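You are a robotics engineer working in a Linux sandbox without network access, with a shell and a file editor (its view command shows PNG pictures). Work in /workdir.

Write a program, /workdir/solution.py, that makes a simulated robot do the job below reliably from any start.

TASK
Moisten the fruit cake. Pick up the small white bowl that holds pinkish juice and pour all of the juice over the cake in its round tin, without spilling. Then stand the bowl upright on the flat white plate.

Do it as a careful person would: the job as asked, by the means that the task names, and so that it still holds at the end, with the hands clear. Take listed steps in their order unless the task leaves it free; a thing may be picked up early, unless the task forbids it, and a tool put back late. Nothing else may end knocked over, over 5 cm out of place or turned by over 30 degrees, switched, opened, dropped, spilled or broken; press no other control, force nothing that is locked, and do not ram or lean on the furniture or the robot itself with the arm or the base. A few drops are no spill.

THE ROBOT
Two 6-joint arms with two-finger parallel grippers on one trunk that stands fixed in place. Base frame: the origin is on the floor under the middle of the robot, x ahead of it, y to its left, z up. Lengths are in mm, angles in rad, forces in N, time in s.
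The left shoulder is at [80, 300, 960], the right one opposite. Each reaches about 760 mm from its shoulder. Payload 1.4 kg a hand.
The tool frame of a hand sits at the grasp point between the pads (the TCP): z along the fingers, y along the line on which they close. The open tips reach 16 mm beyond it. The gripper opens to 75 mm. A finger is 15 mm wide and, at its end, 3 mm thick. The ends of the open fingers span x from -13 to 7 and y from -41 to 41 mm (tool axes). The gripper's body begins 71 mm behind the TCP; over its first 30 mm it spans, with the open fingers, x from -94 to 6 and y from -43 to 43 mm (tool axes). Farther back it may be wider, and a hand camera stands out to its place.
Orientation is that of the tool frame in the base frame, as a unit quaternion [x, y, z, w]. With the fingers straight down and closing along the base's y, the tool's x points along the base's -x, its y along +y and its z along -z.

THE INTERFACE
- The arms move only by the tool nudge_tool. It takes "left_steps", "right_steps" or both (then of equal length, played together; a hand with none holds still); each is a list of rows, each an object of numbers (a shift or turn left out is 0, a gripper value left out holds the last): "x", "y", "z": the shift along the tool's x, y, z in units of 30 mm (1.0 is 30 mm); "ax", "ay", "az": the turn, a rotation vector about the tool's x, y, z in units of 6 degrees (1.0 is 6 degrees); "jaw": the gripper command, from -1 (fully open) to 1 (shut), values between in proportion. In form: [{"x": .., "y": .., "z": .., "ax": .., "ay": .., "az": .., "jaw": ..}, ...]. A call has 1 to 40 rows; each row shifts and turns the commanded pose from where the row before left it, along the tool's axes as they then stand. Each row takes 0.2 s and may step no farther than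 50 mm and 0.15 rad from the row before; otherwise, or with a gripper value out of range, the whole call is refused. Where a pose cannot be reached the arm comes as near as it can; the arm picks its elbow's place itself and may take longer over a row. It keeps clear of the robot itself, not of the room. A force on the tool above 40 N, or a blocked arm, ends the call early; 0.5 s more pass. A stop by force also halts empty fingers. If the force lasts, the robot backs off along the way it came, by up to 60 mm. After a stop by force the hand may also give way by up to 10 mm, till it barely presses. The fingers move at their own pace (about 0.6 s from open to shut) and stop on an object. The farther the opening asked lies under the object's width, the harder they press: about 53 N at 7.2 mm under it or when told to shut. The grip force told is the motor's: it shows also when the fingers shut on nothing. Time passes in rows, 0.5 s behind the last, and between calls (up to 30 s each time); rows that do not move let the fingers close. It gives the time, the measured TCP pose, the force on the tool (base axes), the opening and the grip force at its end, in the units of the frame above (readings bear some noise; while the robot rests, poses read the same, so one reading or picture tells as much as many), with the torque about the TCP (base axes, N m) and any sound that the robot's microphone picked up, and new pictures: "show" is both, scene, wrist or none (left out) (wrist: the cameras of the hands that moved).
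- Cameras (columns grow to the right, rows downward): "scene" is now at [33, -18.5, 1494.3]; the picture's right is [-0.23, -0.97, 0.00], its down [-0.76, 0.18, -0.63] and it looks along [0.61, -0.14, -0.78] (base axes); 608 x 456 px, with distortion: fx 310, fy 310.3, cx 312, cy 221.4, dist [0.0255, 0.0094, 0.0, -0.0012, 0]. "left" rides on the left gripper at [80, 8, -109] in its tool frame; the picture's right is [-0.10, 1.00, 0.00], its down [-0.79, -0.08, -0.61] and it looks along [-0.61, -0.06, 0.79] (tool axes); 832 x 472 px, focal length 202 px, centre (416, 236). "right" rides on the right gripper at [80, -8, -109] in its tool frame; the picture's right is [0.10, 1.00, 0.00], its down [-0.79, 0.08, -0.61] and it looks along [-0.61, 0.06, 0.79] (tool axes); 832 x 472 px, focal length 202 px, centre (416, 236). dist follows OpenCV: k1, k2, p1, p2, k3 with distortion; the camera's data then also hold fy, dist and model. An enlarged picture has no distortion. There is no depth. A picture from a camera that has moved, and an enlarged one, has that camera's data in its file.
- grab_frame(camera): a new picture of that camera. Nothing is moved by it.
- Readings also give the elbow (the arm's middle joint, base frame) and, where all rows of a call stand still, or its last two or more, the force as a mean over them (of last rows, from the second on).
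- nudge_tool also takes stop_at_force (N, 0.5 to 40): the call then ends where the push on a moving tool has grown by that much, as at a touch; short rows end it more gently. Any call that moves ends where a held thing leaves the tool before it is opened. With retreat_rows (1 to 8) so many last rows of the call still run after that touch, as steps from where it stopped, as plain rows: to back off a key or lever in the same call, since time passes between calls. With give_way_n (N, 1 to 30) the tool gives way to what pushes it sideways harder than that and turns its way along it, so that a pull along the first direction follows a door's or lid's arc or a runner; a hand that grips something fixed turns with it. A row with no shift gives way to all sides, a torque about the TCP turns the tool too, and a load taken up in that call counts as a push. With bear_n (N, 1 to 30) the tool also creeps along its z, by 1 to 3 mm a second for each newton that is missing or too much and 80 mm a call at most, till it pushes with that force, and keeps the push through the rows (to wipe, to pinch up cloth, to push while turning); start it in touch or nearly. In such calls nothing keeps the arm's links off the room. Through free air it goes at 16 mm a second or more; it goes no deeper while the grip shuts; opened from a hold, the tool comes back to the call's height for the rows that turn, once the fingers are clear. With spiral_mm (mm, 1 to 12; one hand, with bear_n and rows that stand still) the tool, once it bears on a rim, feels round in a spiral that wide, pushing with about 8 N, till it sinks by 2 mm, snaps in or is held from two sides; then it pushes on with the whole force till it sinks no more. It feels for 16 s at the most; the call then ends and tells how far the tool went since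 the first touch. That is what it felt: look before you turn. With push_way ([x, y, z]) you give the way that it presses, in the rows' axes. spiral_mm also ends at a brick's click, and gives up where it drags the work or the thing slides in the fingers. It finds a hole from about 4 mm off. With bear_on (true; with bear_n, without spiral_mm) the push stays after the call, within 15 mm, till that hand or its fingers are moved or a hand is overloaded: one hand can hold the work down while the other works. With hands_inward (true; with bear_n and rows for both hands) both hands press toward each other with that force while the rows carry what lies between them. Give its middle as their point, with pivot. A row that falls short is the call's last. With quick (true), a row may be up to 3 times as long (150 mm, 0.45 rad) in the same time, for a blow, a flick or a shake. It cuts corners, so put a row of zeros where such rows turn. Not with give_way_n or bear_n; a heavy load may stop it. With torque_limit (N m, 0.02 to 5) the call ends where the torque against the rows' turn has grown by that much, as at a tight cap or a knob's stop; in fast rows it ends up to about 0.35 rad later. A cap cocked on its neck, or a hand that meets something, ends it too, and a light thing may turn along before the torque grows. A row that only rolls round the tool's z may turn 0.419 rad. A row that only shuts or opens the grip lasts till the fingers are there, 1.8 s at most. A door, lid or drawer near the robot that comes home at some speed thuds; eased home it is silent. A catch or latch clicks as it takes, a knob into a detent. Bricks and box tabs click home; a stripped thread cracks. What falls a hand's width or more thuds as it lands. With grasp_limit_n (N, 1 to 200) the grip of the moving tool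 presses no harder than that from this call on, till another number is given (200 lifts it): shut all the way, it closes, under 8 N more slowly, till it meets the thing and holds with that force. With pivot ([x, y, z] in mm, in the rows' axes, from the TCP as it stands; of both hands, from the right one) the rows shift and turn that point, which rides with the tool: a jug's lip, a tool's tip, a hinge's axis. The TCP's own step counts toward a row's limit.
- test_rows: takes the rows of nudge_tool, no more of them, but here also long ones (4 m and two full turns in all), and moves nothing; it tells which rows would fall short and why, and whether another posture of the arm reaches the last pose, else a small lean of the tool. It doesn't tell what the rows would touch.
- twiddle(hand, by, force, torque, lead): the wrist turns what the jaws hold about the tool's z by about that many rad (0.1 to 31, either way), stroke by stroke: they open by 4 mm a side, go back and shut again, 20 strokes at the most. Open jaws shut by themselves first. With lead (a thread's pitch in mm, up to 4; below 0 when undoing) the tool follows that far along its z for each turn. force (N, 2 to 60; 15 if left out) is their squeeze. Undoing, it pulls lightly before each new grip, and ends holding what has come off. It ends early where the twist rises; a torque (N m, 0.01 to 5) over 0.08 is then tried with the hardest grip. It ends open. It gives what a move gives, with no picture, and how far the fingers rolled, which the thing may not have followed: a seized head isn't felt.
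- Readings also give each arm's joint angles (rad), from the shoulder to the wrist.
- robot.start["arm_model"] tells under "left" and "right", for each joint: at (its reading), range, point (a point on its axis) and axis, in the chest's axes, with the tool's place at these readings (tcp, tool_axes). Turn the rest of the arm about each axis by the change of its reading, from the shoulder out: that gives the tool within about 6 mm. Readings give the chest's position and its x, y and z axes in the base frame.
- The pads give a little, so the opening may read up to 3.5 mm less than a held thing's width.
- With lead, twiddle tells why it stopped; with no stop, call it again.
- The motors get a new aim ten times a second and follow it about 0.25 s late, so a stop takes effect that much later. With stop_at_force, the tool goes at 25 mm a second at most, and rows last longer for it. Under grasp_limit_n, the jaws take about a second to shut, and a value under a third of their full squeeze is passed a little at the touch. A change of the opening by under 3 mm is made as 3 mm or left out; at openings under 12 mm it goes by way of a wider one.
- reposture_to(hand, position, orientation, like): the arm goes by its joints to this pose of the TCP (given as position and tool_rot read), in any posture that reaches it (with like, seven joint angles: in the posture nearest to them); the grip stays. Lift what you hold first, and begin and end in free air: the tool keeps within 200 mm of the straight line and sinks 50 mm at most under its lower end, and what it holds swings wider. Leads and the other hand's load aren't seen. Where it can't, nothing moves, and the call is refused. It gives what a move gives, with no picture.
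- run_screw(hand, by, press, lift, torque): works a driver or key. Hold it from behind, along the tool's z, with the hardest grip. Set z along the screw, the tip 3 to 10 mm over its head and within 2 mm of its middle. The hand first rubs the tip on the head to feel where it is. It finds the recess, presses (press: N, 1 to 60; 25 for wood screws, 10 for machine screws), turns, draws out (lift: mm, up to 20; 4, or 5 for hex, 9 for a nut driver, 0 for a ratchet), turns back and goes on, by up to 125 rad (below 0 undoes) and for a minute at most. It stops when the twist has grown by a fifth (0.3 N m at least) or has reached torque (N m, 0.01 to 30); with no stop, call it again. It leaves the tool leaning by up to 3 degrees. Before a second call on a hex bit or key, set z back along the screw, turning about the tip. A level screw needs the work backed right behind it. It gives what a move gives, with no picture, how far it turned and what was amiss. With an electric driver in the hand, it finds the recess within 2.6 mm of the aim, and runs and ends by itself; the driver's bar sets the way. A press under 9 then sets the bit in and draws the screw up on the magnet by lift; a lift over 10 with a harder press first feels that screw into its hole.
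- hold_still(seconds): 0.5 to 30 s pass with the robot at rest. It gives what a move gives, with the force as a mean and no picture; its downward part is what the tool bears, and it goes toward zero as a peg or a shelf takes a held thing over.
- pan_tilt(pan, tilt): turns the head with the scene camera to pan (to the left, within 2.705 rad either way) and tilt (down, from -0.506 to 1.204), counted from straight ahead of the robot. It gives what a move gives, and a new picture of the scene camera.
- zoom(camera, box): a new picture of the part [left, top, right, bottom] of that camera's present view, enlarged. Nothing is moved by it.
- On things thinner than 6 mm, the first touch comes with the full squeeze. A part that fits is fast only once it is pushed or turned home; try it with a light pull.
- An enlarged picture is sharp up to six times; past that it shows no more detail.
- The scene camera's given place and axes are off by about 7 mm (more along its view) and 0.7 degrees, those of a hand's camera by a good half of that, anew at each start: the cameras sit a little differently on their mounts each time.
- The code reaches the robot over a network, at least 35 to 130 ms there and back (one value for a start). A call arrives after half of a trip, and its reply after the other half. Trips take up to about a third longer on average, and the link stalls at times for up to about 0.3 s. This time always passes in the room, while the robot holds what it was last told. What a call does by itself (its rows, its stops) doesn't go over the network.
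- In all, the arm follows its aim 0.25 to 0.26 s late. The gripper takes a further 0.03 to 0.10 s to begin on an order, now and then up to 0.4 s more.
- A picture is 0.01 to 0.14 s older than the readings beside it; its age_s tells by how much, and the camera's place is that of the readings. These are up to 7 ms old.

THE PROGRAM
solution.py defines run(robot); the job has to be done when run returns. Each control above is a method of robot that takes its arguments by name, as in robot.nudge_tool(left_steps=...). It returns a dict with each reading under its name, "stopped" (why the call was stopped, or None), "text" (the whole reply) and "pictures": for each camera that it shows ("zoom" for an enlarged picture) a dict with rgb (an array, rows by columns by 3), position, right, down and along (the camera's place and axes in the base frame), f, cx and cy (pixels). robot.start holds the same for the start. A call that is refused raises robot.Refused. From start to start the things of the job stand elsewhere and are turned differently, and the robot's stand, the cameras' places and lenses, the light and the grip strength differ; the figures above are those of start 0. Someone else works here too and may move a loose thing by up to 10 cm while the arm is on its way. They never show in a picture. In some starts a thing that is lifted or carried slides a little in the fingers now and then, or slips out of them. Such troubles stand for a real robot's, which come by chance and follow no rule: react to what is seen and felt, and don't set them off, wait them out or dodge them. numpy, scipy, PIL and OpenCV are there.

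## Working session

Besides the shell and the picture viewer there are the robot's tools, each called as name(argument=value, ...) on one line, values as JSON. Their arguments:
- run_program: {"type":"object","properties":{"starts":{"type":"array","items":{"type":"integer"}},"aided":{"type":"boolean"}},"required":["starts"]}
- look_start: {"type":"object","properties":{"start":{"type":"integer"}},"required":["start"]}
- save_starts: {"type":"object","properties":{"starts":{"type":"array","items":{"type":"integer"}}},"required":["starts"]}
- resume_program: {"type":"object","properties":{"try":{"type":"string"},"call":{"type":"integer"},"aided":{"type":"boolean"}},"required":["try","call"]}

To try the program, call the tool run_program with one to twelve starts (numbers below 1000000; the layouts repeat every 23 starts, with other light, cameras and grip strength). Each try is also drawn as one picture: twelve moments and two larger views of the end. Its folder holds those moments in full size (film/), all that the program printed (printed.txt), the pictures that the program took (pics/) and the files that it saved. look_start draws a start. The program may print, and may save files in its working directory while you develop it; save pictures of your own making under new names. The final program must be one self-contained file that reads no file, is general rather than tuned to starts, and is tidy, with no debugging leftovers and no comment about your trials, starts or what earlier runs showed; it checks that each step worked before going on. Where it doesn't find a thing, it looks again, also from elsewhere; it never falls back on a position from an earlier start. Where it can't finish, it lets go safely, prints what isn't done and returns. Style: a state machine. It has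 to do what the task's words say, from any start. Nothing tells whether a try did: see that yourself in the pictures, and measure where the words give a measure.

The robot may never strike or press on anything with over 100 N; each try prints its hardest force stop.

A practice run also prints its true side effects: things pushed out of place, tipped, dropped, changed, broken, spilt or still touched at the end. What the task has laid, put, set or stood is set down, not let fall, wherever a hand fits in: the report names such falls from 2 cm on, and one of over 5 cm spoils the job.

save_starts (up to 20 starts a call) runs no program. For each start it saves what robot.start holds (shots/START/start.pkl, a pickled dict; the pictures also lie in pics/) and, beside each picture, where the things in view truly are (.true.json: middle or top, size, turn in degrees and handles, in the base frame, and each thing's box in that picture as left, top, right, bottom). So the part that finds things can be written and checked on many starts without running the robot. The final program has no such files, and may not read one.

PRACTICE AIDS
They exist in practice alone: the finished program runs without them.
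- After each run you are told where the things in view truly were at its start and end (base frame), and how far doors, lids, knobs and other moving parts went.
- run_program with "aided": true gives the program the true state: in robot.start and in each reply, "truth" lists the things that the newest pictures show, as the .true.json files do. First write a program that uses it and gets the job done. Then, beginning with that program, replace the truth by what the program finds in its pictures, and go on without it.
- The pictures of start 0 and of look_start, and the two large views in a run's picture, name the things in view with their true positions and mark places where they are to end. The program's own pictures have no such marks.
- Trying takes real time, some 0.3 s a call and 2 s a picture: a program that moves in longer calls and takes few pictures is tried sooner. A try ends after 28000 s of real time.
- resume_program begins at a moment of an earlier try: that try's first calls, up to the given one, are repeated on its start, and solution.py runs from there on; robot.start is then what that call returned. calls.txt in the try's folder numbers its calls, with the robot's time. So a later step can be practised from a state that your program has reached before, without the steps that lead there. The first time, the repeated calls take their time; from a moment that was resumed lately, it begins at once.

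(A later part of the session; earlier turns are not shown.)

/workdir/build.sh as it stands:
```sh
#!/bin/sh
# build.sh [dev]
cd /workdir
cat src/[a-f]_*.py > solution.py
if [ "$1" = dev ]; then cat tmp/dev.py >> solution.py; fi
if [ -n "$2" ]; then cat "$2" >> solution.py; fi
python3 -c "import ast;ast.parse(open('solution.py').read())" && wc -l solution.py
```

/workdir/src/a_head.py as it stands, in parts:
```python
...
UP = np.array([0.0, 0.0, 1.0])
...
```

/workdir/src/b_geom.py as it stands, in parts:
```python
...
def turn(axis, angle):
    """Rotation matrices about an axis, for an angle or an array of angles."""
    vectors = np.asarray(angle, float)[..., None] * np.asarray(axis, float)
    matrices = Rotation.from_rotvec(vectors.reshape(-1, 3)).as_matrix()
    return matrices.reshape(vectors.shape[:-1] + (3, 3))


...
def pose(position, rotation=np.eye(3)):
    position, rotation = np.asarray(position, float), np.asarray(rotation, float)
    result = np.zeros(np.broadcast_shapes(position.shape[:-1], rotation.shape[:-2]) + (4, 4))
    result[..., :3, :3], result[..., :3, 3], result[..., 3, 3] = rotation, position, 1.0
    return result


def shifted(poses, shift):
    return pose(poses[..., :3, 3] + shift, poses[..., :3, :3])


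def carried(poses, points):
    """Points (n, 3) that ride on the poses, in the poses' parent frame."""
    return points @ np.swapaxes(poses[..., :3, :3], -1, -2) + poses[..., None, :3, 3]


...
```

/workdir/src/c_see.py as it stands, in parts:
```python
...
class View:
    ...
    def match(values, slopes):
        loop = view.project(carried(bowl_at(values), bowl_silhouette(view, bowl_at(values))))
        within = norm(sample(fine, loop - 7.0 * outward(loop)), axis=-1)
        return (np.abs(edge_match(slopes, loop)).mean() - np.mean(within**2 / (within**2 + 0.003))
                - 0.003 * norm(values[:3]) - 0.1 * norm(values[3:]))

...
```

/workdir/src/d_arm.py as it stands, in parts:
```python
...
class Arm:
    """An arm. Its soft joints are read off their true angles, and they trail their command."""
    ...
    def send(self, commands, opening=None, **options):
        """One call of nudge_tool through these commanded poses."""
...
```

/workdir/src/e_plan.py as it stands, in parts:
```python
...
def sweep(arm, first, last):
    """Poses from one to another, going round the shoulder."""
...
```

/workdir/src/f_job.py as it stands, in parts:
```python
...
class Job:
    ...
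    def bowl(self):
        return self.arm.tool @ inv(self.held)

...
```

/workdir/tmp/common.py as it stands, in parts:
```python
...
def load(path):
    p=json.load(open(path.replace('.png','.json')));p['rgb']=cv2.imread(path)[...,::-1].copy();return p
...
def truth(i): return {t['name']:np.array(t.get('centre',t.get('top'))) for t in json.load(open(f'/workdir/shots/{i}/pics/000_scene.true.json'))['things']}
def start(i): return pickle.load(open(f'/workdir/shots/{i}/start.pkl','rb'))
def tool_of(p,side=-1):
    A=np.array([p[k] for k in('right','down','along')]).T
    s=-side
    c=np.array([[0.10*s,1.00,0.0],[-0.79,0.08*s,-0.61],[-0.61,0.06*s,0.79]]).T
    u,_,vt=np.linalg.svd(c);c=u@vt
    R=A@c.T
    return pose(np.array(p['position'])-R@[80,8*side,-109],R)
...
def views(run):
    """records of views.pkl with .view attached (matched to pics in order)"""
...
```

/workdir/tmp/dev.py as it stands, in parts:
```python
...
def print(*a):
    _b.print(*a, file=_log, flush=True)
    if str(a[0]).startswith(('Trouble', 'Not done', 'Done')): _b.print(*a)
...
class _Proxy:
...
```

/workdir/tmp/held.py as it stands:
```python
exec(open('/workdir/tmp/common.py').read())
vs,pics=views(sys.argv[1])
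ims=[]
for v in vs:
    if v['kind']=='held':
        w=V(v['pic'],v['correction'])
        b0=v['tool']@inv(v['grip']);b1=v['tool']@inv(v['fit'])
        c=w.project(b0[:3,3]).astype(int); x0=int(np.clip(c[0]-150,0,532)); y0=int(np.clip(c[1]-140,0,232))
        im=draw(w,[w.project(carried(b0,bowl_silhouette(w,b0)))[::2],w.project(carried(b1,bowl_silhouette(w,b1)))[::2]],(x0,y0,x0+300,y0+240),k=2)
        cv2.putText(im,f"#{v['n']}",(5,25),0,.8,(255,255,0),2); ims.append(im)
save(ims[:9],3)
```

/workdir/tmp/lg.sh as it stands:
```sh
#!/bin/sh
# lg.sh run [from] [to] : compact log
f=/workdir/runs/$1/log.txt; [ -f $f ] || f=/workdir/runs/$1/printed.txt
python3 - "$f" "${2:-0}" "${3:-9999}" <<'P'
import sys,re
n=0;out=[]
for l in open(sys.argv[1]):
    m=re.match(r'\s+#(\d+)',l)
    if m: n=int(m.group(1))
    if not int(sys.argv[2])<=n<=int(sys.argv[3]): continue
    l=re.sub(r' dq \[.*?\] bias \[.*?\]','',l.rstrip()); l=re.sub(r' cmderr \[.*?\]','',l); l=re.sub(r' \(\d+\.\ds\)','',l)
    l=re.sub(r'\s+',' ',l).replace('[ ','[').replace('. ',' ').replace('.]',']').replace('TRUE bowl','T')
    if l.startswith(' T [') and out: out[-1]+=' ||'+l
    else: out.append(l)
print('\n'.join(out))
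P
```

```bash
cd /workdir; cat > tmp/ws.sh <<'E'
#!/bin/sh
for d in "$@"; do f=$d/log.txt; [ -f $f ] || f=$d/printed.txt; python3 - $f <<'P'
import sys,re
last=None;o=[];st=''
for l in open(sys.argv[1]):
    if l.startswith('=='): st=l[3:].strip()
    m=re.match(r'\s+#(\d+) [lr] +(\d+)r t=([\d.]+).* w ([\d.]+) F',l)
    if m:
        w=float(m.group(4))
        if w<20 and (last is None or abs(w-last)>0.05): o.append(f"{w}@{m.group(1)}({st[:10]})")
        last=w if w<20 else None
print(sys.argv[1].split('/')[1],' '.join(o))
P
done
E
chmod +x tmp/ws.sh; tmp/ws.sh runs/009* runs/010*; tmp/lg.sh 010_start17 7 32
```

```text
009_start0 5.4@15(take) 5.2@16(take)
009_start1 5.5@15(take)
009_start2 5.5@16(take)
009_start3 5.4@16(take) 5.0@18(lift) 3.8@20(lift) 3.7@28(pour) 2.9@32(pour) 2.4@34(inspect) 2.3@51(set_down) 2.4@55(set_down)
009_start4 5.2@15(take)
009_start5 5.9@18(take) 5.6@20(lift) 5.2@35(inspect) 4.9@37(carry_to_p) 4.5@40(set_down)
010_start10 4.8@16(take) 4.6@30(pour)
010_start11 4.8@15(take) 4.4@19(lift) 4.0@21(carry_to_c) 3.6@26(pour) 3.2@29(pour) 2.8@33(carry_to_p)
010_start12 5.7@29(take) 5.3@31(lift) 4.2@32(lift) 3.4@45(pour) 2.3@46(pour) 4.2@94(take) 3.8@100(carry_to_p)
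010_start13 5.2@15(take) 4.4@17(lift) 4.1@30(pour) 3.7@34(carry_to_p) 3.3@41(set_down)
010_start14 
010_start15 5.5@16(take) 5.4@33(set_down) 5.0@51(take) 4.9@66(pour) 5.0@68(pour) 4.9@76(set_down) 4.6@99(take)
010_start16 4.8@15(take)
010_start17 5.2@15(take) 0.0@21(carry_to_c)
010_start6 5.6@15(take) 5.4@28(pour) 4.7@33(carry_to_p)
010_start7 5.0@15(take) 4.8@19(lift) 3.8@21(carry_to_c) 3.6@34(carry_to_c) 3.2@37(carry_to_c) 2.6@43(pour) 2.4@46(pour)
010_start8 5.2@17(take) 5.1@19(lift) 4.2@20(lift) 3.8@28(pour) 3.6@34(inspect) 3.4@36(carry_to_p) 3.3@39(set_down) 5.0@64(take) 4.6@68(lift) 4.3@70(carry_to_p)
010_start9 5.7@29(take) 5.0@32(lift) 4.8@45(carry_to_c) 4.6@48(carry_to_c) 4.2@56(set_down)
 #7 pan_tilt {'pan': 0.0, 'tilt': 0.85} t=13.8
 seek_ring: R118 [493 -244.6 963.1] off [-7 3.4 -11.9] tilt [-0.3 -0.5] sup 1.00
 find_plate: [398 215.9 920 ]
 #8 zoom {'camera': 'scene', 'box': [244, 188, 364, 278]} t=None
 seek_ring: R52 [489.8 17.4 939.7] off [11.1 -0.2 -13.4] tilt [-0 -0.5] sup 0.99
 juice_share: 0.396 wall 1.00
== approach
 best_plan: right finger -1.0 lean 46 skew 0 yaw 150 pours True cost 0.80
 #9 r 20r t=21.6 at [388.8 -5.9 1052.5] spare 131 w 44.0 F 6
 #10 r 1r t=22.4 at [388.9 -6 1052.6] spare 131 w 44.0 F 4
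 seek_ring: R52 [497 -1.4 942.8] off [13.4 -18.5 -4.7] tilt [1.1 2.7] sup 0.98
 error [2.6 -1.4 -5.2] [0.4 -2.8 1 ]
 best_plan: right finger -1.0 lean 50 skew 0 yaw 150 pours True cost 0.80
== take
 #11 r 8r t=25.3 at [436.7 6.9 1002.7] spare 135 w 44.0 F 1
 #12 r 2r t=26.3 at [437.4 7 999.4] spare 136 w 44.0 F 1
 #13 r 1r t=27.1 at [437.4 6.9 999.4] spare 136 w 44.0 F 3
 seek_ring: R52 [500 -4.5 946.1] off [3 -3 -1.4] tilt [0.3 -0.3] sup 0.99
 error [1.7 -1.4 -5.9] [0.7 -2.6 0.6]
 #14 r 10r t=30.2 at [458.3 19.4 939.2] spare 146 w 44.0 F 2
 #15 r 6r t=32.4 at [460 20.1 940.6] spare 145 w 5.2 F 2 || T [494 3 925] tilt 2 | est [502.2 -4.1 927.7] tilt 1
 #16 r 1r t=33.3 at [460 20.1 940.6] spare 145 w 5.2 F 2 || T [494 3 925] tilt 2 | est [502.2 -4.1 927.7] tilt 1
 fit_held_bowl: slide [-7.2 -0.9 -0.6] [0.2 -0.8 -1.4] sup 0.62
== lift
 #17 r 7r t=36.4 at [453.4 14 946.1] spare 133 w 5.2 F 8 || T [486 -3 928] tilt 6 | est [494.8 -10.9 931.9] tilt 4
 #18 r 6r t=38.2 at [457.8 20.2 966.1] spare 128 w 5.2 F 4 || T [491 4 948] tilt 4 | est [499.6 -4 952.1] tilt 1
 #19 r 8r t=40.5 at [459.6 21.1 1035.7] spare 90 w 5.2 F 5 || T [493 6 1017] tilt 4 | est [501.5 -2.9 1021.8] tilt 1
 #20 r 1r t=41.3 at [460 20.8 1035.6] spare 90 w 5.2 F 3 || T [493 6 1017] tilt 4 | est [501.9 -3.2 1021.7] tilt 1
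 fit_held_bowl: slide [-1 -2.8 -0 ] [1.8 -5.4 1.7] sup 0.70
== carry_to_cake
 #21 r 27r t=48.1 at [524.7 -156.8 1054.4] spare 42 w 0.0 F 2 stopped in row 27 (right hand): the held thing left the tool; the commanded pose is now the measured one || T [522 -177 988] tilt 37 | est [513.4 -203.3 1039 ] tilt 3
 extra {'stopped in row 27 (right hand)': 'the held thing left the tool; the commanded pose is now the measured one'}
Trouble in carry_to_cake: stopped in row 27 (right hand): the held thing left the tool; the commanded pose is now the measured one
== recover
== let_go
 #22 r 6r t=50.2 at [524.6 -156.2 1054.5] spare 42 w 44.0 F 3
 #23 r 22r t=55.2 at [506.5 -147.1 1124.4] spare 3 w 44.0 F 5
== survey
 #24 r 17r t=59.3 at [263.7 -558.9 1160.9] spare 185 w 75.1 F 4
 #25 pan_tilt {'pan': 0.0, 'tilt': 0.85} t=60.4
 seek_ring: R118 [504.8 -261.9 965.4] off [-7.2 10.1 -9.6] tilt [-0.1 -0.7] sup 0.85
 find_plate: [411.4 197.3 920 ]
 #26 zoom {'camera': 'scene', 'box': [141, 215, 271, 313]} t=None
 seek_ring: R52 [423.6 184.6 957.6] off [12.3 -12.7 4.1] tilt [0.3 -1.2] sup 0.14
 juice_share: 0.000 wall 1.00
 #27 zoom {'camera': 'scene', 'box': [120, 109, 210, 176]} t=None
 seek_ring: R52 [838 403 942.2] off [-5.6 -11.2 -2.3] tilt [4.5 -1.6] sup 0.26
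 juice_share: 0.001 wall 0.79
 #28 zoom {'camera': 'scene', 'box': [330, 170, 442, 253]} t=None
 seek_ring: R52 [567.6 -232.1 936.2] off [4.5 -35.5 -11.5] tilt [2.8 -1.5] sup 0.38
 juice_share: 0.282 wall 0.51
 #29 zoom {'camera': 'scene', 'box': [405, 113, 496, 181]} t=None
 seek_ring: R52 [852.2 -425.5 936.7] off [31.4 -0.7 -8.1] tilt [3.3 2.6] sup 0.35
 juice_share: 0.000 wall 0.76
 #30 pan_tilt {'pan': 0.35, 'tilt': 0.8} t=66.6
 #31 zoom {'camera': 'scene', 'box': [226, 217, 350, 310]} t=None
 seek_ring: R52 [419.6 182.4 956.6] off [8.3 -14.8 3.1] tilt [1.2 -2 ] sup 0.14
 juice_share: 0.000 wall 1.00
 #32 zoom {'camera': 'scene', 'box': [237, 115, 320, 177]} t=None
 seek_ring: R52 [838.1 419 943.7] off [9.5 9.9 -5.8] tilt [0.4 -2.3] sup 0.28
 juice_share: 0.001 wall 0.85
```

```bash
cd /workdir && python3 tmp/held.py 010_start17 && python3 -c "
import cv2;i=cv2.imread('tmp/o.png');cv2.imwrite('tmp/o.png',cv2.resize(i,None,fx=.7,fy=.7,interpolation=cv2.INTER_AREA))"
```

```text
(no output)
```

View /workdir/tmp/o.png

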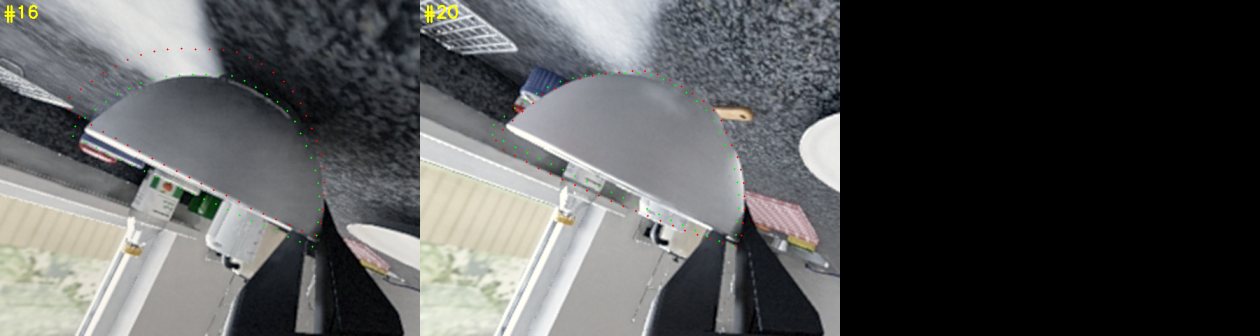

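```bash
cd /workdir && for i in 6 7 8 11 12 13; do echo "start $i:"; tmp/lg.sh 010_start$i | awk '/^ #/{n=$1; for(i=1;i<=NF;i++) if($i=="w") w=$(i+1)} /fit_held/{sub(/ fit_held_bowl: slide /,""); printf "  %s w%s %s\n", n, w, $0}'; done; tmp/lg.sh 010_start7 14 47 | grep -v "fit_held\|seek_ring\|error" | cut -c1-150
```

```text
start 6:
  #16 w5.6 [0 1.2 -0.4] [-0.1 5.8 -1.6] sup 0.89
  #20 w5.6 [1.7 1.2 -1.9] [-0.2 3.4 0.9] sup 0.94
  #23 w5.6 [0.7 1.4 -1.9] [1.5 4.5 0.5] sup 0.92
  #28 w5.4 [1.5 2.9 -2.9] [2 2.8 0.6] sup 0.90
  #35 w4.7 [0 1.1 -2.1] [-1.6 -4.6 -0.5] sup 0.77
  #40 w4.7 [-0.3 2 5.9] [1.2 4.3 -1 ] sup 0.83
start 7:
  #16 w5.0 [-1 1.6 -4 ] [0.4 4.4 0.4] sup 0.75
  #20 w4.8 [0.9 1.9 -0.8] [-1.2 -23.7 0.8] sup 0.58
  #22 w3.8 [-1.2 2.1 -7.2] [-0.7 -2.5 -0.5] sup 0.71
  #25 w3.8 [-4.6 3.6 -3.5] [0.7 5.2 -1.9] sup 0.82
  #27 w3.8 [-0.5 0.8 -3.3] [-1.6 2.7 1.3] sup 0.67
  #30 w3.8 [1.8 0.8 -0.9] [-4.8 -10.6 2.3] sup 0.51
  #33 w3.8 [1.2 0.4 -7.4] [-3.8 -1.7 3.3] sup 0.68
  #36 w3.6 [-4.7 -0.2 -9.5] [-4.2 13.8 0.4] sup 0.93
  #39 w3.2 [-1 1.5 -6.5] [-3.3 -5.9 -0.9] sup 0.59
  #45 w2.6 [-4.8 2.5 -7.2] [0.8 -3.2 -1.4] sup 0.61
  #51 w2.4 [-9.2 -1 -13.7] [-5.4 12.1 -0.5] sup 0.93
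  #56 w2.4 [-7.5 3.2 -6.9] [0.7 3.5 -2.9] sup 0.78
start 8:
  #18 w5.2 [5.3 1 -4.9] [0.8 -0.4 -0.3] sup 0.90
  #23 w4.2 [-1.5 0.8 -5.8] [-0.4 -0.1 2.5] sup 0.93
  #25 w4.2 [-5.4 2.9 -3.2] [1.7 -0.5 -1.6] sup 0.81
  #31 w3.8 [-2.9 1.5 -4.1] [-1.5 2.1 1.6] sup 0.80
  #37 w3.4 [-1.9 1.9 -2.5] [-0.3 2.4 2.6] sup 0.79
  #40 w3.3 [-0.7 1.2 -1.4] [1.1 1.5 2.8] sup 0.66
  #65 w5.0 [6.2 -0.5 -4 ] [-0.7 0.1 -0.7] sup 0.84
  #69 w4.6 [3.7 -1 -4.3] [1.1 1.9 -1.4] sup 0.97
  #71 w4.3 [2.5 -1.1 -3.4] [2.2 4.8 -0.8] sup 0.93
  #76 w4.3 [2.7 -1 1.3] [0.7 0 0.1] sup 0.82
start 11:
  #16 w4.8 [0.7 -0.1 -2.5] [-1.4 -0.5 0.9] sup 0.85
  #20 w4.4 [-1.7 -0.3 -7.5] [-2 -0 1.7] sup 0.94
  #23 w4.0 [-2.6 -0.3 -8.6] [-2.1 1.4 1.3] sup 0.90
  #28 w3.6 [-3.8 0.1 -9.4] [-1.4 0.3 0.2] sup 0.88
  #34 w2.8 [-6.5 1.3 -9 ] [-0.4 -9.5 -2.3] sup 0.70
  #40 w2.8 [-3.1 -1.7 -9.4] [-5.1 -7.5 2.3] sup 0.91
start 12:
  #30 w5.7 [0.4 -1.9 -5.6] [-1.7 5.9 1 ] sup 0.67
  #35 w4.2 [-8.3 -0.3 -7.1] [1.6 1.2 0.3] sup 0.80
  #38 w4.2 [-7.3 -2.3 -9.1] [-0.9 -4.5 2.1] sup 0.88
  #41 w4.2 [-9 -2.4 -7.7] [0.2 -4.3 3.4] sup 0.81
  #43 w4.2 [-7.8 -2 -1.1] [0.4 0.6 2.9] sup 0.69
  #48 w2.3 [-9.7 -0.6 -10.1] [0.6 -7.1 2 ] sup 0.68
  #54 w2.3 [-11.5 -1.3 -8.6] [-1 -0.4 1.1] sup 0.61
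  #58 w2.3 [-2.4 -0.5 -4.5] [0.8 -4.4 -1.2] sup 0.61
  #62 w2.3 [-4.1 -0.8 -12.5] [2.4 -27.4 -0.9] sup 0.53
  #64 w2.3 [-6.6 -0.3 -4.7] [2.9 -18.9 -0.3] sup 0.60
  #68 w2.3 [-7.3 -1.6 -11.7] [1.4 -19.1 0.8] sup 0.72
  #95 w4.2 [0.3 2.1 -2.1] [0.2 -1.6 1.9] sup 0.86
  #99 w4.2 [-0.6 2.5 -2.9] [-0.3 -1.1 1.3] sup 0.95
  #102 w3.8 [-0.3 2.9 0.5] [0.5 -3.4 2.3] sup 0.87
  #107 w3.8 [-0.7 2.6 -1.6] [-0.7 0.7 2.6] sup 0.90
start 13:
  #16 w5.2 [-9.1 -2 -1.8] [-1.4 6.2 0.8] sup 0.58
  #21 w4.4 [-0.2 -2.6 -6 ] [1.5 4.3 -2 ] sup 0.88
  #24 w4.4 [-0.4 -2 -6.5] [1.5 5 -2.3] sup 0.88
  #29 w4.4 [1.5 -0.3 -4.5] [0 -0.1 -1.9] sup 0.77
  #35 w3.7 [-1.4 -1.4 -9.2] [1.8 12.2 -2.5] sup 0.97
  #38 w3.7 [0.2 -1.8 -6.7] [0.8 10.6 -3.5] sup 0.87
 #14 r 10r t=28.3 at [487.8 -57 938.8] spare 179 w 44.0 F 2
 #15 r 6r t=30.3 at [489.9 -54.8 941.9] spare 179 w 5.0 F 2 || T [482 -19 925] tilt 2 | est [481.6 -6.8 929.4] tilt 2
 #16 r 1r t=31.0 at [489.9 -54.8 941.8] spare 179 w 5.0 F 3 || T [482 -19 925] tilt 2 | est [481.6 -6.8 929.3] tilt 2
== lift
 #17 r 8r t=34.1 at [482.4 -58.7 947.7] spare 162 w 5.0 F 5 || T [473 -25 929] tilt 7 | est [473.2 -11.2 933.8] tilt 4
 #18 r 6r t=35.9 at [488.4 -57.9 966.9] spare 157 w 5.0 F 4 || T [480 -23 947] tilt 5 | est [479.9 -10.4 952.8] tilt 1
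 #19 r 8r t=38.0 at [490.1 -57.2 1035.2] spare 117 w 4.8 F 5 || T [484 -22 1015] tilt 4 | est [481.7 -9.6 1021.4] tilt 1
 #20 r 1r t=38.8 at [490.1 -57.2 1035.3] spare 117 w 4.8 F 4 || T [484 -21 1015] tilt 4 | est [481.7 -9.6 1021.4] tilt 1
== carry_to_cake
 #21 r 25r t=45.4 at [516.2 -402.3 1041.4] spare 204 w 3.8 F 5 || T [535 -358 1026] tilt 30 | est [517.6 -355.7 1027.4] tilt 1
 #22 r 1r t=46.1 at [516.2 -402.3 1041.3] spare 204 w 3.8 F 4 || T [535 -358 1026] tilt 30 | est [517.6 -355.7 1027.3] tilt 1
== carry_to_cake
 #23 r 18r t=52.0 at [562.2 -390.2 1055 ] spare 79 w 3.8 F 7 || T [570 -348 1038] tilt 12 | est [567.9 -342.1 1035.3] tilt 1
 #24 r 2r t=53.0 at [563.8 -387.2 1046.7] spare 77 w 3.8 F 3 || T [572 -345 1029] tilt 11 | est [568.7 -339.1 1026.9] tilt 1
 #25 r 1r t=53.7 at [563.8 -387 1046.7] spare 77 w 3.8 F 4 || T [572 -344 1029] tilt 11 | est [568.6 -338.8 1027 ] tilt 1
== carry_to_cake
 #26 r 9r t=57.5 at [561.1 -396.4 1045.3] spare 43 w 3.8 F 13 || T [559 -350 1030] tilt 11 | est [553.4 -348.9 1025 ] tilt 1
 #27 r 1r t=58.3 at [561.1 -396.5 1045.5] spare 43 w 3.8 F 6 || T [559 -350 1030] tilt 11 | est [553.5 -349 1025.2] tilt 1
== carry_to_cake
 #28 r 8r t=62.0 at [504.8 -429.3 1040.8] spare 65 w 3.8 F 11 || T [503 -382 1025] tilt 11 | est [497 -381.9 1020.2] tilt 2
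 #29 r 2r t=62.9 at [497.5 -427.2 1044.9] spare 67 w 3.8 F 8 || T [496 -380 1031] tilt 12 | est [489.5 -379.3 1025.6] tilt 0
 #30 r 1r t=63.7 at [497.5 -427.2 1044.8] spare 67 w 3.8 F 5 || T [496 -380 1031] tilt 12 | est [489.5 -379.3 1025.5] tilt 0
== carry_to_cake
 #31 r 7r t=67.2 at [521.1 -433.1 1052 ] spare 49 w 3.8 F 7 || T [519 -389 1038] tilt 13 | est [513.4 -385.2 1032.5] tilt 1
 #32 r 2r t=68.2 at [524.9 -432 1046.8] spare 47 w 3.8 F 6 || T [522 -387 1034] tilt 12 | est [516.8 -384 1027.7] tilt 0
 #33 r 1r t=68.9 at [524.9 -431.9 1046.9] spare 47 w 3.8 F 7 || T [522 -387 1034] tilt 12 | est [516.8 -383.9 1027.8] tilt 0
== carry_to_cake
 #34 r 13r t=73.7 at [522.6 -452.7 1036.1] spare 104 w 3.6 F 3 || T [544 -412 1018] tilt 12 | est [538.7 -406.6 1017.5] tilt 2
 #35 r 4r t=75.0 at [521.7 -453 1044.5] spare 107 w 3.6 F 6 || T [543 -413 1025] tilt 14 | est [538.6 -407.3 1025.4] tilt 0
 #36 r 1r t=75.8 at [521.6 -452.9 1044.4] spare 106 w 3.6 F 5 || T [543 -412 1025] tilt 14 | est [538.3 -407.3 1025.3] tilt 1
== carry_to_cake
 #37 r 12r t=80.0 at [517.9 -408.3 1056 ] spare 55 w 3.2 F 2 || T [534 -365 1039] tilt 4 | est [536.6 -359.8 1033.4] tilt 1
 #38 r 2r t=81.0 at [518.4 -406.8 1049.9] spare 53 w 3.2 F 6 || T [534 -363 1034] tilt 3 | est [536.1 -357.8 1027.4] tilt 0
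 #39 r 1r t=81.8 at [518.4 -406.8 1050 ] spare 53 w 3.2 F 5 || T [534 -363 1034] tilt 3 | est [536.1 -357.8 1027.5] tilt 0
== pour
 #40 r 16r t=87.1 at [514.5 -399.7 1038.2] spare 144 w 3.2 F 5 || T [538 -359 1020] tilt 19 | est [530 -353.3 1019.8] tilt 2
 #41 r 2r t=88.1 at [514.4 -399.8 1043.8] spare 148 w 3.2 F 5 || T [539 -360 1026] tilt 20 | est [531 -353.7 1025.8] tilt 0
 #42 r 33r t=95.2 at [522.8 -367.5 1080.2] spare 223 w 3.2 F 4 || T [548 -340 1038] tilt 65 | est [541.9 -344.3 1037.3] tilt 52
 #43 r 33r t=102.4 at [488.5 -313.6 1097.8] spare 335 w 2.6 F 2 || T [533 -299 1057] tilt 107 | est [526 -310 1061.5] tilt 99
 #44 hold_still {'seconds': 2.5} t=105.4 || T [533 -299 1057] tilt 107 | est [526 -310 1061.5] tilt 99
 #45 r 1r t=106.2 at [488.5 -313.6 1097.5] spare 335 w 2.6 F 1 || T [533 -299 1057] tilt 107 | est [526.1 -310.1 1061.2] tilt 99
 #46 r 26r t=112.9 at [514 -398.1 1050.8] spare 151 w 2.4 F 4 || T [539 -353 1028] tilt 18 | est [531.1 -352.3 1032.1] tilt 1
== inspect
 #47 pan_tilt {'pan': 0.0, 'tilt': 0.85} t=113.9 || T [539 -353 1028] tilt 18 | est [531.1 -352.3 1032.1] tilt 1
 best_showing: [530.6 -352 1067.1] tilt 26
```

```bash
cd /workdir && cat > tmp/x17.py <<'E'

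def run(robot):
    p = _Proxy(robot)
    arm = Arm(p, "right", -1.0)
    print(robot.start['text'])
    arm.command = shifted(arm.reading, np.array([3., 3., 22.]))
    goal = pose(np.array([524.7,-156.8,1054.4]) + np.array([3,3,10.]), turn(UP, -0.3) @ arm.command[:3,:3])
    way = sweep(arm, arm.command, goal)
    for k in range(1, 25, 2):
        try:
            r = arm.send(way[k:k+2], show='wrist')
        except Trouble as t:
            print('Trouble', t); break
        print('grip', r['right_gripper_force'], r['right_ft_force'], r['right_wrist_torque'])
    for k in range(4):
        r = p.hold_still(seconds=3); print(r['right_gripper_width'], r['right_gripper_force'])
E
./build.sh dev tmp/x17.py
```

```text
1320 solution.py
```

resume_program(try="010_start17", call=20, aided=true)

```text
start 17: the program ran to its end; ended at 69 s after 16 calls; force stops 0; side effects: juice bowl is still touched; picture: runs/011_start17/film.png
truly, at the start (base frame, mm): small bowl middle [491.0, -1.0, 925.0], turned 3.0 degrees; cake tin middle [491.0, -262.0, 937.0], turned 12.0 degrees; plate top [405.0, 198.0, 906.0], turned 166.0 degrees; side plate middle [405.0, 198.0, 910.0], turned 166.0 degrees; teaspoon middle [430.0, 449.0, 906.0], turned -90.0 degrees; fruit cake middle [491.0, -261.0, 930.0]; top drawer middle [532.0, 450.0, 779.0], slid to 0.0 (shut 0.0, open 475.0); pastry brush middle [662.0, 155.0, 906.0], turned 4.0 degrees
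truly, at the end (base frame, mm): small bowl middle [553.0, -187.0, 1025.0], turned -4.0 degrees; cake tin middle [491.0, -262.0, 937.0], turned 12.0 degrees; plate top [405.0, 198.0, 906.0], turned 166.0 degrees; fruit cake middle [491.0, -261.0, 930.0]; teaspoon middle [430.0, 449.0, 906.0], turned -90.0 degrees; pastry brush middle [662.0, 155.0, 906.0], turned 4.0 degrees; side plate middle [405.0, 198.0, 910.0], turned 166.0 degrees; glace cherry middle [809.0, 139.0, 916.0], turned 60.0 degrees; glace cherry middle [828.0, 132.0, 916.0], turned -90.0 degrees; cherry dish middle [822.0, 145.0, 915.0], turned -90.0 degrees
truly, parts that move: top drawer slides from 0 (shut) to 475 (open) mm: 0 at the start, 0 to 0 on the way, 0 at the end; left middle cupboard door turns from 0 (shut) to 108 (open) degrees: 0 at the start, 0 to 0 on the way, 0 at the end
```

```bash
cd /workdir && tmp/lg.sh 011_start17 | cut -c1-200; cat runs/010_start17/calls.txt | sed -n 18,24p
```

```text
 T [493 6 1017] tilt 4
 TRUE cake tin [491 -262 937]
 TRUE side plate [405 198 910]
time: 41.3
left_position: [267.9, 562.2, 1159.1]
left_tool_rot: [-0.35, 0.727, 0.258, 0.532]
left_ft_force: [0.5, -0.1, 1.5]
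left_mean force: [1.11, 0.61, 1.31]
left_wrist_torque: [-0.03, 0.1, 0.0]
left_gripper_width: 75.1
left_gripper_force: 0.0
left_joint angles: [-0.899, -0.548, 0.0, 2.002, 0.422, 1.574, -0.003]
left_elbow: [-13.0, 208.0, 1184.9]
right_position: [462.0, 25.8, 1032.6]
right_tool_rot: [-0.519, 0.744, 0.067, 0.415]
right_ft_force: [-0.3, 0.5, -4.2]
right_mean force: [-0.45, -0.43, -4.03]
right_wrist_torque: [0.08, -0.02, 0.01]
right_gripper_width: 5.2
right_gripper_force: 55.3
right_joint angles: [0.705, 0.333, 0.0, 1.443, 0.497, 1.524, -0.49]
right_elbow: [141.1, -230.9, 1209.0]
right joints allow a turn about the tool's z of: [2.618, -1.571]
chest position: [0.1, 0.1, 959.8]
chest axes: [[1.0, 0.0, 0.0], [0.0, 1.0, 0.0], [0.0, 0.0, 1.0]]
head pan, tilt: [-0.002, 0.852]
 #1 r 2r t=42.4 at [469.8 12.6 1037.8] spare 90 w 5.2 F 3 || T [500 -8 1023] tilt 3
grip 55.0 [0.1, -0.1, -2.9] [0.09, 0.03, 0.01]
 #2 r 2r t=43.5 at [479 -1.2 1039.4] spare 90 w 5.2 F 6 || T [509 -23 1024] tilt 3
grip 55.3 [4.7, 3.7, -0.8] [0.05, 0.02, 0.0]
 #3 r 2r t=44.6 at [484 -17.3 1040.2] spare 93 w 5.2 F 7 || T [513 -40 1025] tilt 4
grip 54.7 [-4.1, -2.0, -5.2] [0.12, -0.02, 0.03]
 #4 r 2r t=45.7 at [490.6 -31.4 1041.4] spare 94 w 5.2 F 10 || T [520 -55 1026] tilt 4
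grip 54.8 [7.8, 5.8, 0.9] [0.03, 0.14, -0.06]
 #5 r 2r t=46.8 at [498.4 -46.6 1043 ] spare 95 w 5.2 F 6 || T [527 -71 1028] tilt 4
grip 55.5 [5.1, 2.7, 1.4] [0.05, 0.05, -0.06]
 #6 r 2r t=47.8 at [502 -62 1042.2] spare 98 w 5.2 F 10 || T [531 -89 1027] tilt 4
grip 54.4 [8.6, 4.0, 1.8] [0.02, 0.16, 0.03]
 #7 r 2r t=49.0 at [507.2 -78.2 1043.2] spare 99 w 5.2 F 2 || T [535 -105 1029] tilt 4
grip 55.1 [-0.7, 1.1, -1.0] [0.1, 0.05, -0.08]
 #8 r 2r t=50.0 at [511.3 -93.8 1042.9] spare 102 w 5.2 F 4 || T [538 -122 1028] tilt 4
grip 54.7 [3.1, 1.7, 0.2] [0.01, 0.04, -0.1]
 #9 r 2r t=51.2 at [516.4 -108.3 1044.9] spare 102 w 5.2 F 9 || T [543 -138 1030] tilt 4
grip 54.9 [7.5, 3.5, 2.4] [0.05, 0.08, 0.04]
 #10 r 2r t=52.2 at [519.4 -123.8 1045.3] spare 104 w 5.2 F 5 || T [545 -154 1030] tilt 4
grip 55.0 [4.2, 1.9, -0.1] [0.06, 0.08, -0.03]
 #11 r 2r t=53.3 at [521.9 -140 1045.9] spare 106 w 13.3 F 1 || T [540 -159 1007] tilt 33
grip 3.5 [0.4, 0.6, 0.3] [0.03, -0.01, -0.02]
 #12 r 2r t=54.3 at [524.3 -155.3 1046.1] spare 108 w 4.1 F 5 || T [554 -187 1026] tilt 3
grip 55.3 [4.8, 1.6, 0.9] [0.04, 0.08, -0.04]
 #13 hold_still {'seconds': 3} t=58.0 || T [553 -187 1026] tilt 3
4.1 55.1
 #14 hold_still {'seconds': 3} t=61.6
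4.1 54.8
 #15 hold_still {'seconds': 3} t=65.2 || T [553 -187 1025] tilt 4
4.1 55.3
 #16 hold_still {'seconds': 3} t=68.9
4.1 55.0
18 38.2 s nudge_tool
19 40.5 s nudge_tool
20 41.3 s nudge_tool
21 48.1 s nudge_tool
22 50.2 s nudge_tool
23 55.2 s nudge_tool
24 59.3 s nudge_tool
```

```bash
cd /workdir && tmp/lg.sh 010_start9 7 31 | cut -c1-150; echo ...; tmp/lg.sh 010_start9 36 80 | grep -v "^ #.* [lr] " | cut -c1-150
```

```text
 #7 pan_tilt {'pan': 0.0, 'tilt': 0.85} t=17.3
 seek_ring: R118 [621.3 -183.3 975.4] off [-22.7 4.7 0.4] tilt [-0.4 0.9] sup 1.00
 find_plate: [477.5 263.9 920 ]
 #8 zoom {'camera': 'scene', 'box': [256, 148, 348, 217]} t=None
 seek_ring: R52 [671 29.2 948.5] off [4.5 -0.6 -5.1] tilt [0.2 0.7] sup 1.00
 juice_share: 0.298 wall 1.00
== approach
 best_plan: right finger -1.0 lean 57 skew 0 yaw 135 pours True cost 1.91
 #9 r 23r t=25.5 at [577.6 23.5 1054.9] spare 40 w 44.1 F 8
 #10 r 1r t=26.3 at [577.6 23.5 1055 ] spare 40 w 44.1 F 6
 seek_ring: R52 [663.4 54.3 939.2] off [-8.7 25 -8.3] tilt [4.4 -3.3] sup 1.00
 error [-4.5 9.1 -4.9] [3.2 -0.8 -4.4]
 best_plan: right finger 1.0 lean 54 skew 0 yaw 245 pours True cost 3.57
== take
 #11 r 32r t=33.7 at [616.8 15.9 1005.8] spare 20 w 44.1 F 2
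 #12 r 2r t=34.7 at [619 15.9 998.6] spare 21 w 44.1 F 2
 #13 r 1r t=35.5 at [619 15.9 998.5] spare 21 w 44.1 F 2
 seek_ring: R52 [678.5 47.9 953.7] off [15.1 -6.4 6.2] tilt [3.8 1.4] sup 1.00
Trouble in take: the bowl is not where it was seen
== recover
== survey
 #14 r 8r t=38.2 at [604.1 7.7 1048.3] spare 9 w 44.1 F 6
 #15 r 23r t=43.3 at [272 -552.2 1167.5] spare 186 w 75.0 F 5
 #16 pan_tilt {'pan': 0.0, 'tilt': 0.85} t=44.4
 seek_ring: R118 [612.6 -158.3 975.5] off [-19.4 5.7 0.5] tilt [-0.5 0.9] sup 1.00
 find_plate: [468.9 288.9 920 ]
 #17 zoom {'camera': 'scene', 'box': [256, 148, 348, 217]} t=None
 seek_ring: R52 [662.4 54.2 948.4] off [3.8 -0.5 -4.5] tilt [0.2 0.8] sup 1.00
 juice_share: 0.300 wall 1.00
== approach
 best_plan: right finger 1.0 lean 54 skew 0 yaw 245 pours True cost 2.57
 #18 r 22r t=52.6 at [560.1 22.4 1055.4] spare 29 w 44.1 F 8
 #19 r 1r t=53.5 at [560.1 22.5 1055.5] spare 30 w 44.1 F 7
 seek_ring: R52 [673.1 45.4 951.8] off [9.7 -8.9 4.3] tilt [3.5 1.5] sup 1.00
 error [5.1 -0.5 -3.3] [0.7 -3.2 -2.7]
 best_plan: right finger 1.0 lean 57 skew 0 yaw 250 pours True cost 7.79
== take
 #20 r 14r t=57.5 at [629.3 5.4 1007.8] spare 5 w 44.1 F 2
 #21 r 4r t=58.9 at [633.6 3.4 992.1] spare 5 w 44.1 F 5
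 #22 r 2r t=59.9 at [633.5 2.5 995 ] spare 4 w 44.1 F 0
 #23 r 1r t=60.6 at [633.5 2.5 994.8] spare 4 w 44.1 F 5
 seek_ring: R52 [674.4 48.3 946.7] off [1.3 2.8 -0.8] tilt [0.4 -0.2] sup 0.99
 error [4.9 -0.2 -3.9] [0.6 -3.6 -2.8]
 #24 r 12r t=64.0 at [658.3 2.5 944.1] spare 4 w 44.1 F 2
 #25 r 4r t=65.4 at [660.3 5.2 939.1] spare 5 w 43.9 F 2
 #26 r 2r t=66.4 at [660.1 5.6 938.4] spare 6 w 43.9 F 3
 #27 r 4r t=67.8 at [658.1 5.3 937.3] spare 5 w 43.9 F 4
 #28 r 2r t=68.7 at [657.2 5 936.9] spare 5 w 43.9 F 3
 #29 r 6r t=70.9 at [657.5 3.9 936.8] spare 4 w 5.7 F 2 || T [670 52 925] tilt 0 | est [673.9 49.4 923.9] tilt 0
 #30 r 1r t=71.7 at [657.5 3.9 936.8] spare 4 w 5.7 F 2 || T [670 52 925] tilt 0 | est [673.9 49.4 923.9] tilt 0
 fit_held_bowl: slide [-0.5 1.2 -0.3] [-1.1 1.9 -0.9] sup 0.92
== lift
 #31 r 10r t=75.4 at [634.5 -7.4 942.5] spare 14 w 5.7 F 15 || T [648 37 926] tilt 4 | est [650.6 37.5 927.7] tilt 3
...
 fit_held_bowl: slide [-0.8 0.8 -4 ] [-0.8 2.2 0.5] sup 0.93
 seek_ring: R118 [647.4 -153.6 972 ] off [-40.5 -25.2 -3 ] tilt [0.9 -2.1] sup 0.90
== carry_to_cake
 fit_held_bowl: slide [-2.1 1 -1.6] [-2.1 3.3 -0.3] sup 0.94
 seek_ring: R118 [620.7 -152.8 974.4] off [-65.7 0.8 -0.6] tilt [-1.4 0 ] sup 0.96
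== carry_to_cake
 fit_held_bowl: slide [-1.1 1 -3.9] [-0.4 2.2 0.7] sup 0.93
 seek_ring: R118 [668.8 -142.2 970.4] off [-29.9 -28.5 -4.6] tilt [2.9 -1 ] sup 0.91
== carry_to_cake
 fit_held_bowl: slide [-1.9 1 -1.5] [-2.2 3.5 -0.2] sup 0.96
 seek_ring: R118 [617.3 -149.2 974.2] off [-64.6 6 -0.8] tilt [-1.6 0.8] sup 1.00
== carry_to_cake
 fit_held_bowl: slide [-1.9 0.8 -4.6] [-1 5.2 0.4] sup 0.89
 seek_ring: R118 [666.7 -148 972.1] off [-28.5 -24.8 -2.9] tilt [3.1 -1.4] sup 0.83
== carry_to_cake
 fit_held_bowl: slide [-2.4 0.9 -5.9] [0.7 7.5 0.1] sup 0.93
 seek_ring: R118 [617 -148.6 975.2] off [-62.7 12.4 0.2] tilt [-1.2 0.9] sup 0.98
== carry_to_cake
 fit_held_bowl: slide [-1.9 0.4 -6.1] [-1 6.8 0.6] sup 0.88
 seek_ring: R118 [654.2 -138.1 973.5] off [-14.8 -54.5 -1.5] tilt [0.9 0.3] sup 0.78
== give_up
== recover
== lift
 fit_held_bowl: slide [-2.6 0.4 -4.6] [-1.6 7.4 0.1] sup 0.88
== carry_to_counter
== set_down
 fit_held_bowl: slide [-2.9 0.3 -6.7] [-0.9 9.8 0.9] sup 0.83
== let_go
== survey
 #72 pan_tilt {'pan': 0.0, 'tilt': 0.85} t=157.8
 seek_ring: R118 [622.4 -167.2 975.4] off [-21.6 8.8 0.4] tilt [-0.5 0.9] sup 1.00
 find_plate: [478.6 280.2 920 ]
 #73 zoom {'camera': 'scene', 'box': [149, 193, 258, 274]} t=None
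 seek_ring: R52 [520.2 288.5 944.1] off [41.6 8.3 -9.4] tilt [-0.5 -1.9] sup 0.20
 juice_share: 0.000 wall 0.79
 #74 zoom {'camera': 'scene', 'box': [234, 171, 335, 247]} t=None
 seek_ring: R52 [568.3 88.6 946.9] off [6.6 0.1 -7.1] tilt [0 0.6] sup 1.00
 juice_share: 0.348 wall 1.00
Not done: the juice has not been poured over the cake.
Not done: the bowl does not stand upright on the plate.
```

```bash
cd /workdir && tmp/lg.sh 010_start14 7 30 | cut -c1-190
```

```text
 #7 pan_tilt {'pan': 0.0, 'tilt': 0.85} t=17.1
 seek_ring: R118 [597.2 -245.5 958.7] off [1.2 2.5 -16.3] tilt [0.1 -0.6] sup 1.00
 find_plate: [510.5 231.8 920 ]
 #8 zoom {'camera': 'scene', 'box': [252, 129, 344, 198]} t=None
 seek_ring: R52 [756.7 39.7 937.5] off [13.6 -0.2 -11.4] tilt [0.5 -0.6] sup 1.00
 juice_share: 0.254 wall 1.00
== approach
 best_plan: left finger 1.0 lean 57 skew 14 yaw 205 pours False cost 10.57
 #9 l 21r t=24.6 at [630.9 65.8 1053.4] spare 32 w 50.0 F 8
 #10 l 1r t=25.4 at [630.9 65.7 1053.5] spare 32 w 50.0 F 7
 seek_ring: R52 [744.4 46.3 917.5] off [0.5 7.2 -30 ] tilt [6.9 -1.1] sup 1.00
 error [-8.4 -4.8 -19.4] [-4 -4.9 2.9]
 best_plan: left finger -1.0 lean 57 skew 28 yaw 135 pours False cost 14.86
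== take
 #11 l 31r t=32.8 at [686.2 77.4 1012.4] spare 5 w 56.0 F 5
 #12 l 4r t=34.2 at [685.8 78.7 992 ] spare 8 w 56.0 F 1
 #13 l 2r t=35.2 at [686.2 78.6 992.1] spare 8 w 56.0 F 1
 #14 l 2r t=36.1 at [685.6 78.7 988.9] spare 8 w 56.0 F 3
 #15 l 2r t=37.1 at [686.7 78.7 992.9] spare 7 w 56.0 F 2
 #16 l 1r t=37.9 at [686.7 78.7 993.1] spare 7 w 56.0 F 4
 seek_ring: R52 [720.2 41.6 957.2] off [-24.2 -4.7 9.7] tilt [4.3 -2.6] sup 0.88
Trouble in take: the bowl is not where it was seen
== recover
== survey
 #17 l 10r t=41.0 at [662 87.5 1038 ] spare 0 w 56.0 F 2
 #18 l 22r t=46.4 at [263.1 547.4 1150.9] spare 199 w 75.0 F 6 stopped in row 22 (left hand): the arm was blocked; the commanded pose is now the measured one
 extra {'stops so far': 1, 'stopped in row 22 (left hand)': 'the arm was blocked; the commanded pose is now the measured one'}
Trouble in survey: stopped in row 22 (left hand): the arm was blocked; the commanded pose is now the measured one
== recover
== survey
 #19 pan_tilt {'pan': 0.0, 'tilt': 0.85} t=47.5
 seek_ring: R118 [597.7 -238.2 958.7] off [1.7 -2.2 -16.3] tilt [0.1 -0.6] sup 1.00
 find_plate: [511.1 239.1 920 ]
 #20 zoom {'camera': 'scene', 'box': [252, 129, 344, 198]} t=None
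 seek_ring: R52 [757.1 47 937.6] off [13.7 -0.2 -11.4] tilt [0.5 -0.6] sup 1.00
 juice_share: 0.254 wall 1.00
== approach
 best_plan: left finger -1.0 lean 57 skew 28 yaw 135 pours False cost 13.87
 #21 l 21r t=54.8 at [627.5 81.6 1066 ] spare 28 w 56.0 F 3
 extra {'stops so far': 1}
 #22 l 1r t=55.6 at [627.5 81.5 1065.9] spare 28 w 56.0 F 4
 extra {'stops so far': 1}
 seek_ring: R52 [745.2 67.3 942.3] off [0.8 21 -5.2] tilt [3.6 -6.4] sup 1.00
 error [-7.4 10.6 -23.4] [0.5 -6.5 -2.7]
 best_plan: left finger 1.0 lean 60 skew 28 yaw 185 pours False cost 14.81
== take
 #23 l 33r t=63.6 at [682 88.2 1009.2] spare 3 w 56.0 F 7
 extra {'stops so far': 1}
 #24 l 6r t=65.6 at [681.4 80.2 1012.5] spare 10 w 56.0 F 17
 extra {'stops so far': 1}
 #25 l 4r t=67.0 at [681.3 79.9 1007.4] spare 9 w 56.0 F 2
 extra {'stops so far': 1}
 #26 l 2r t=68.0 at [680.8 79.3 993.9] spare 8 w 56.0 F 11
 extra {'stops so far': 1}
 #27 l 1r t=68.8 at [681.2 80.1 993.1] spare 8 w 56.0 F 3
 extra {'stops so far': 1}
 seek_ring: R52 [735.3 79.8 963.6] off [-9.8 12.5 16.1] tilt [1.7 6.5] sup 0.76
Trouble in take: the bowl is not where it was seen
== recover
== survey
 #28 l 12r t=71.4 at [668.7 87.8 1020.9] spare 0 w 56.0 F 4
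 extra {'left hand out of reach, approached as far as the arm can': 'row 7 (row 7: the arm is stretched; short by 9.0 mm and 0.0 rad)', 'stops so far': 1}
Trouble in survey: the left hand fell short
== recover
== survey
 #29 l 8r t=73.6 at [648 94.8 1036.8] spare 1 w 56.0 F 7
 extra {'stops so far': 1}
 #30 l 22r t=79.0 at [239.5 555.6 1146.8] spare 209 w 75.0 F 6 stopped in row 22 (left hand): the arm was blocked; the commanded pose is now the measured one
 extra {'stops so far': 2, 'stopped in row 22 (left hand)': 'the arm was blocked; the commanded pose is now the measured one'}
Trouble in survey: stopped in row 22 (left hand): the arm was blocked; the commanded pose is now the measured one
== recover
== survey
```

```bash
cd /workdir && grep -A3 "#17 l\|#18 l" runs/010_start14/log.txt | grep "#1[78]" | cut -c1-260; cat > tmp/cal0.py <<'E'
exec(open('/workdir/tmp/common.py').read())
import re
out={}
for d in sorted(glob.glob('/workdir/runs/009_*')+glob.glob('/workdir/runs/010_*')):
    run=os.path.basename(d); i=int(run.split('start')[1]); vs,pics=views(run); tr=truth(i)
    log=open(d+('/log.txt' if os.path.exists(d+'/log.txt') else '/printed.txt')).read().split('\n')
    n=0;bowl={};width={};last=None
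    for l in log:
        m=re.match(r'\s+#(\d+)',l)
        if m:
            n=int(m.group(1)); bowl[n]=last
            w=re.search(r' w ([\d.]+) F',l)
            if w: width[n]=float(w.group(1))
        m=re.match(r'\s+TRUE bowl \[(.*?)\]',l)
        if m: last=bowl[n]=np.array([float(x) for x in m.group(1).split()])
    mounts={v['camera']:v['found'] for v in vs if v['kind']=='mount'}
    obs=[]
    for v in vs:
        if v['kind']!='ring' or v['camera']=='scene': continue
        side=1 if v['camera']=='left' else -1
        p=load(v['pic']); R=tool_of(p,side)
        C=inv(v['correction'])
        mid=carried(C,v['middle'][None])[0]; nor=C[:3,:3]@v['normal']
        r=v['radius']
        true={52:lambda:bowl[v['n']]+[0,0,22.5],118:lambda:np.r_[tr['cake tin'][:2],975.],98:lambda:np.r_[tr['side plate'][:2],920.]}[int(round(r))]()
        sup=float([l for l in log if 'seek_ring' in l and f"{v['middle']}"[1:-1].split()[0] in l][0].split('sup ')[1].split()[0])
        if sup<0.8: continue
        obs.append(dict(side=side,R=R,mid=carried(inv(R),mid[None])[0],nor=R[:3,:3].T@nor,true=true,r=r,n=v['n'],load=width[v['n']]<20,mount=mounts[v['camera']],sup=sup))
    out[run]=obs
    print(run,len(obs),mounts)
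pickle.dump(out,open('/workdir/tmp/obs.pkl','wb'))
E
python3 tmp/cal0.py
```

```text
    #17 l 10r t=41.0 at [ 662.    87.5 1038. ] cmderr [ 2.  -0.8 18.7] dq [ 0.  -1.  -0.9 -0.6 -0.2  0.3] bias [0. 0. 0. 0. 0. 0.] spare 0 w 56.0 F 2  
    #18 l 22r t=46.4 at [ 263.1  547.4 1150.9] cmderr [  0.9   0.2 -25. ] dq [-0.2  0.4  3.3 -0.7  0.3 -0.5] bias [0. 0. 0. 0. 0. 0.] spare 199 w 75.0 F 6 stopped in row 22 (left hand): the arm was blocked; the commanded pose is now the measured one 
009_start0 5 {'left': array([-3.2,  2.6, -1.8]), 'right': array([-0.2,  1.5,  4.5])}
009_start1 5 {'left': array([-3.4,  2.2,  1.6]), 'right': array([0.6, 0.3, 0.9])}
009_start2 5 {'left': array([-5.5,  3.4,  0.8]), 'right': array([-0.5, -1.6,  0.8])}
009_start3 5 {'left': array([-2.9, -1.3, -0.2]), 'right': array([ 0.7, -0.9, -2.6])}
009_start4 5 {'left': array([-2.5, -2.1,  0.4]), 'right': array([-3.2,  2.1, -1.7])}
009_start5 5 {'left': array([-1.1, -0.1, -0.9]), 'right': array([ 4.7,  1.2, -5.3])}
010_start10 6 {'left': array([-0.1, -3.1,  0.1]), 'right': array([ 0. ,  0.5, -0.9])}
010_start11 5 {'left': array([-0.5, -4.5, -3. ]), 'right': array([-6.4, -1.5,  0.9])}
010_start12 11 {'left': array([-6.4, -0.4,  8.7]), 'right': array([-7.5,  0.5, -2.3])}
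010_start13 5 {'left': array([-6. ,  1.6,  0.4]), 'right': array([ 0.5, -1.1,  1.1])}
010_start14 5 {'left': array([-2.2, -0.6, -1.6]), 'right': array([-1.7, -1.8,  2.8])}
010_start15 10 {'left': array([-4.6, -2.8,  7.5]), 'right': array([-5.5,  1.1,  2.8])}
010_start16 5 {'left': array([-2.3,  1.6, -0.6]), 'right': array([-8.7,  3.5,  1.4])}
010_start17 2 {'left': array([-3.4,  0.9,  0.2]), 'right': array([-2.4,  0.5, -1.3])}
010_start6 5 {'left': array([-2.3,  4.3, -0.4]), 'right': array([-1.5,  4.4, -0.1])}
010_start7 8 {'left': array([ 2.3, -0.4,  1.3]), 'right': array([ 1. , -0.3,  0.9])}
010_start8 9 {'left': array([ 0. , -1.2,  1.4]), 'right': array([-8.8,  3.9,  0.4])}
010_start9 10 {'left': array([-5.2,  0.2,  3.5]), 'right': array([-4. ,  0.8,  1.8])}
```

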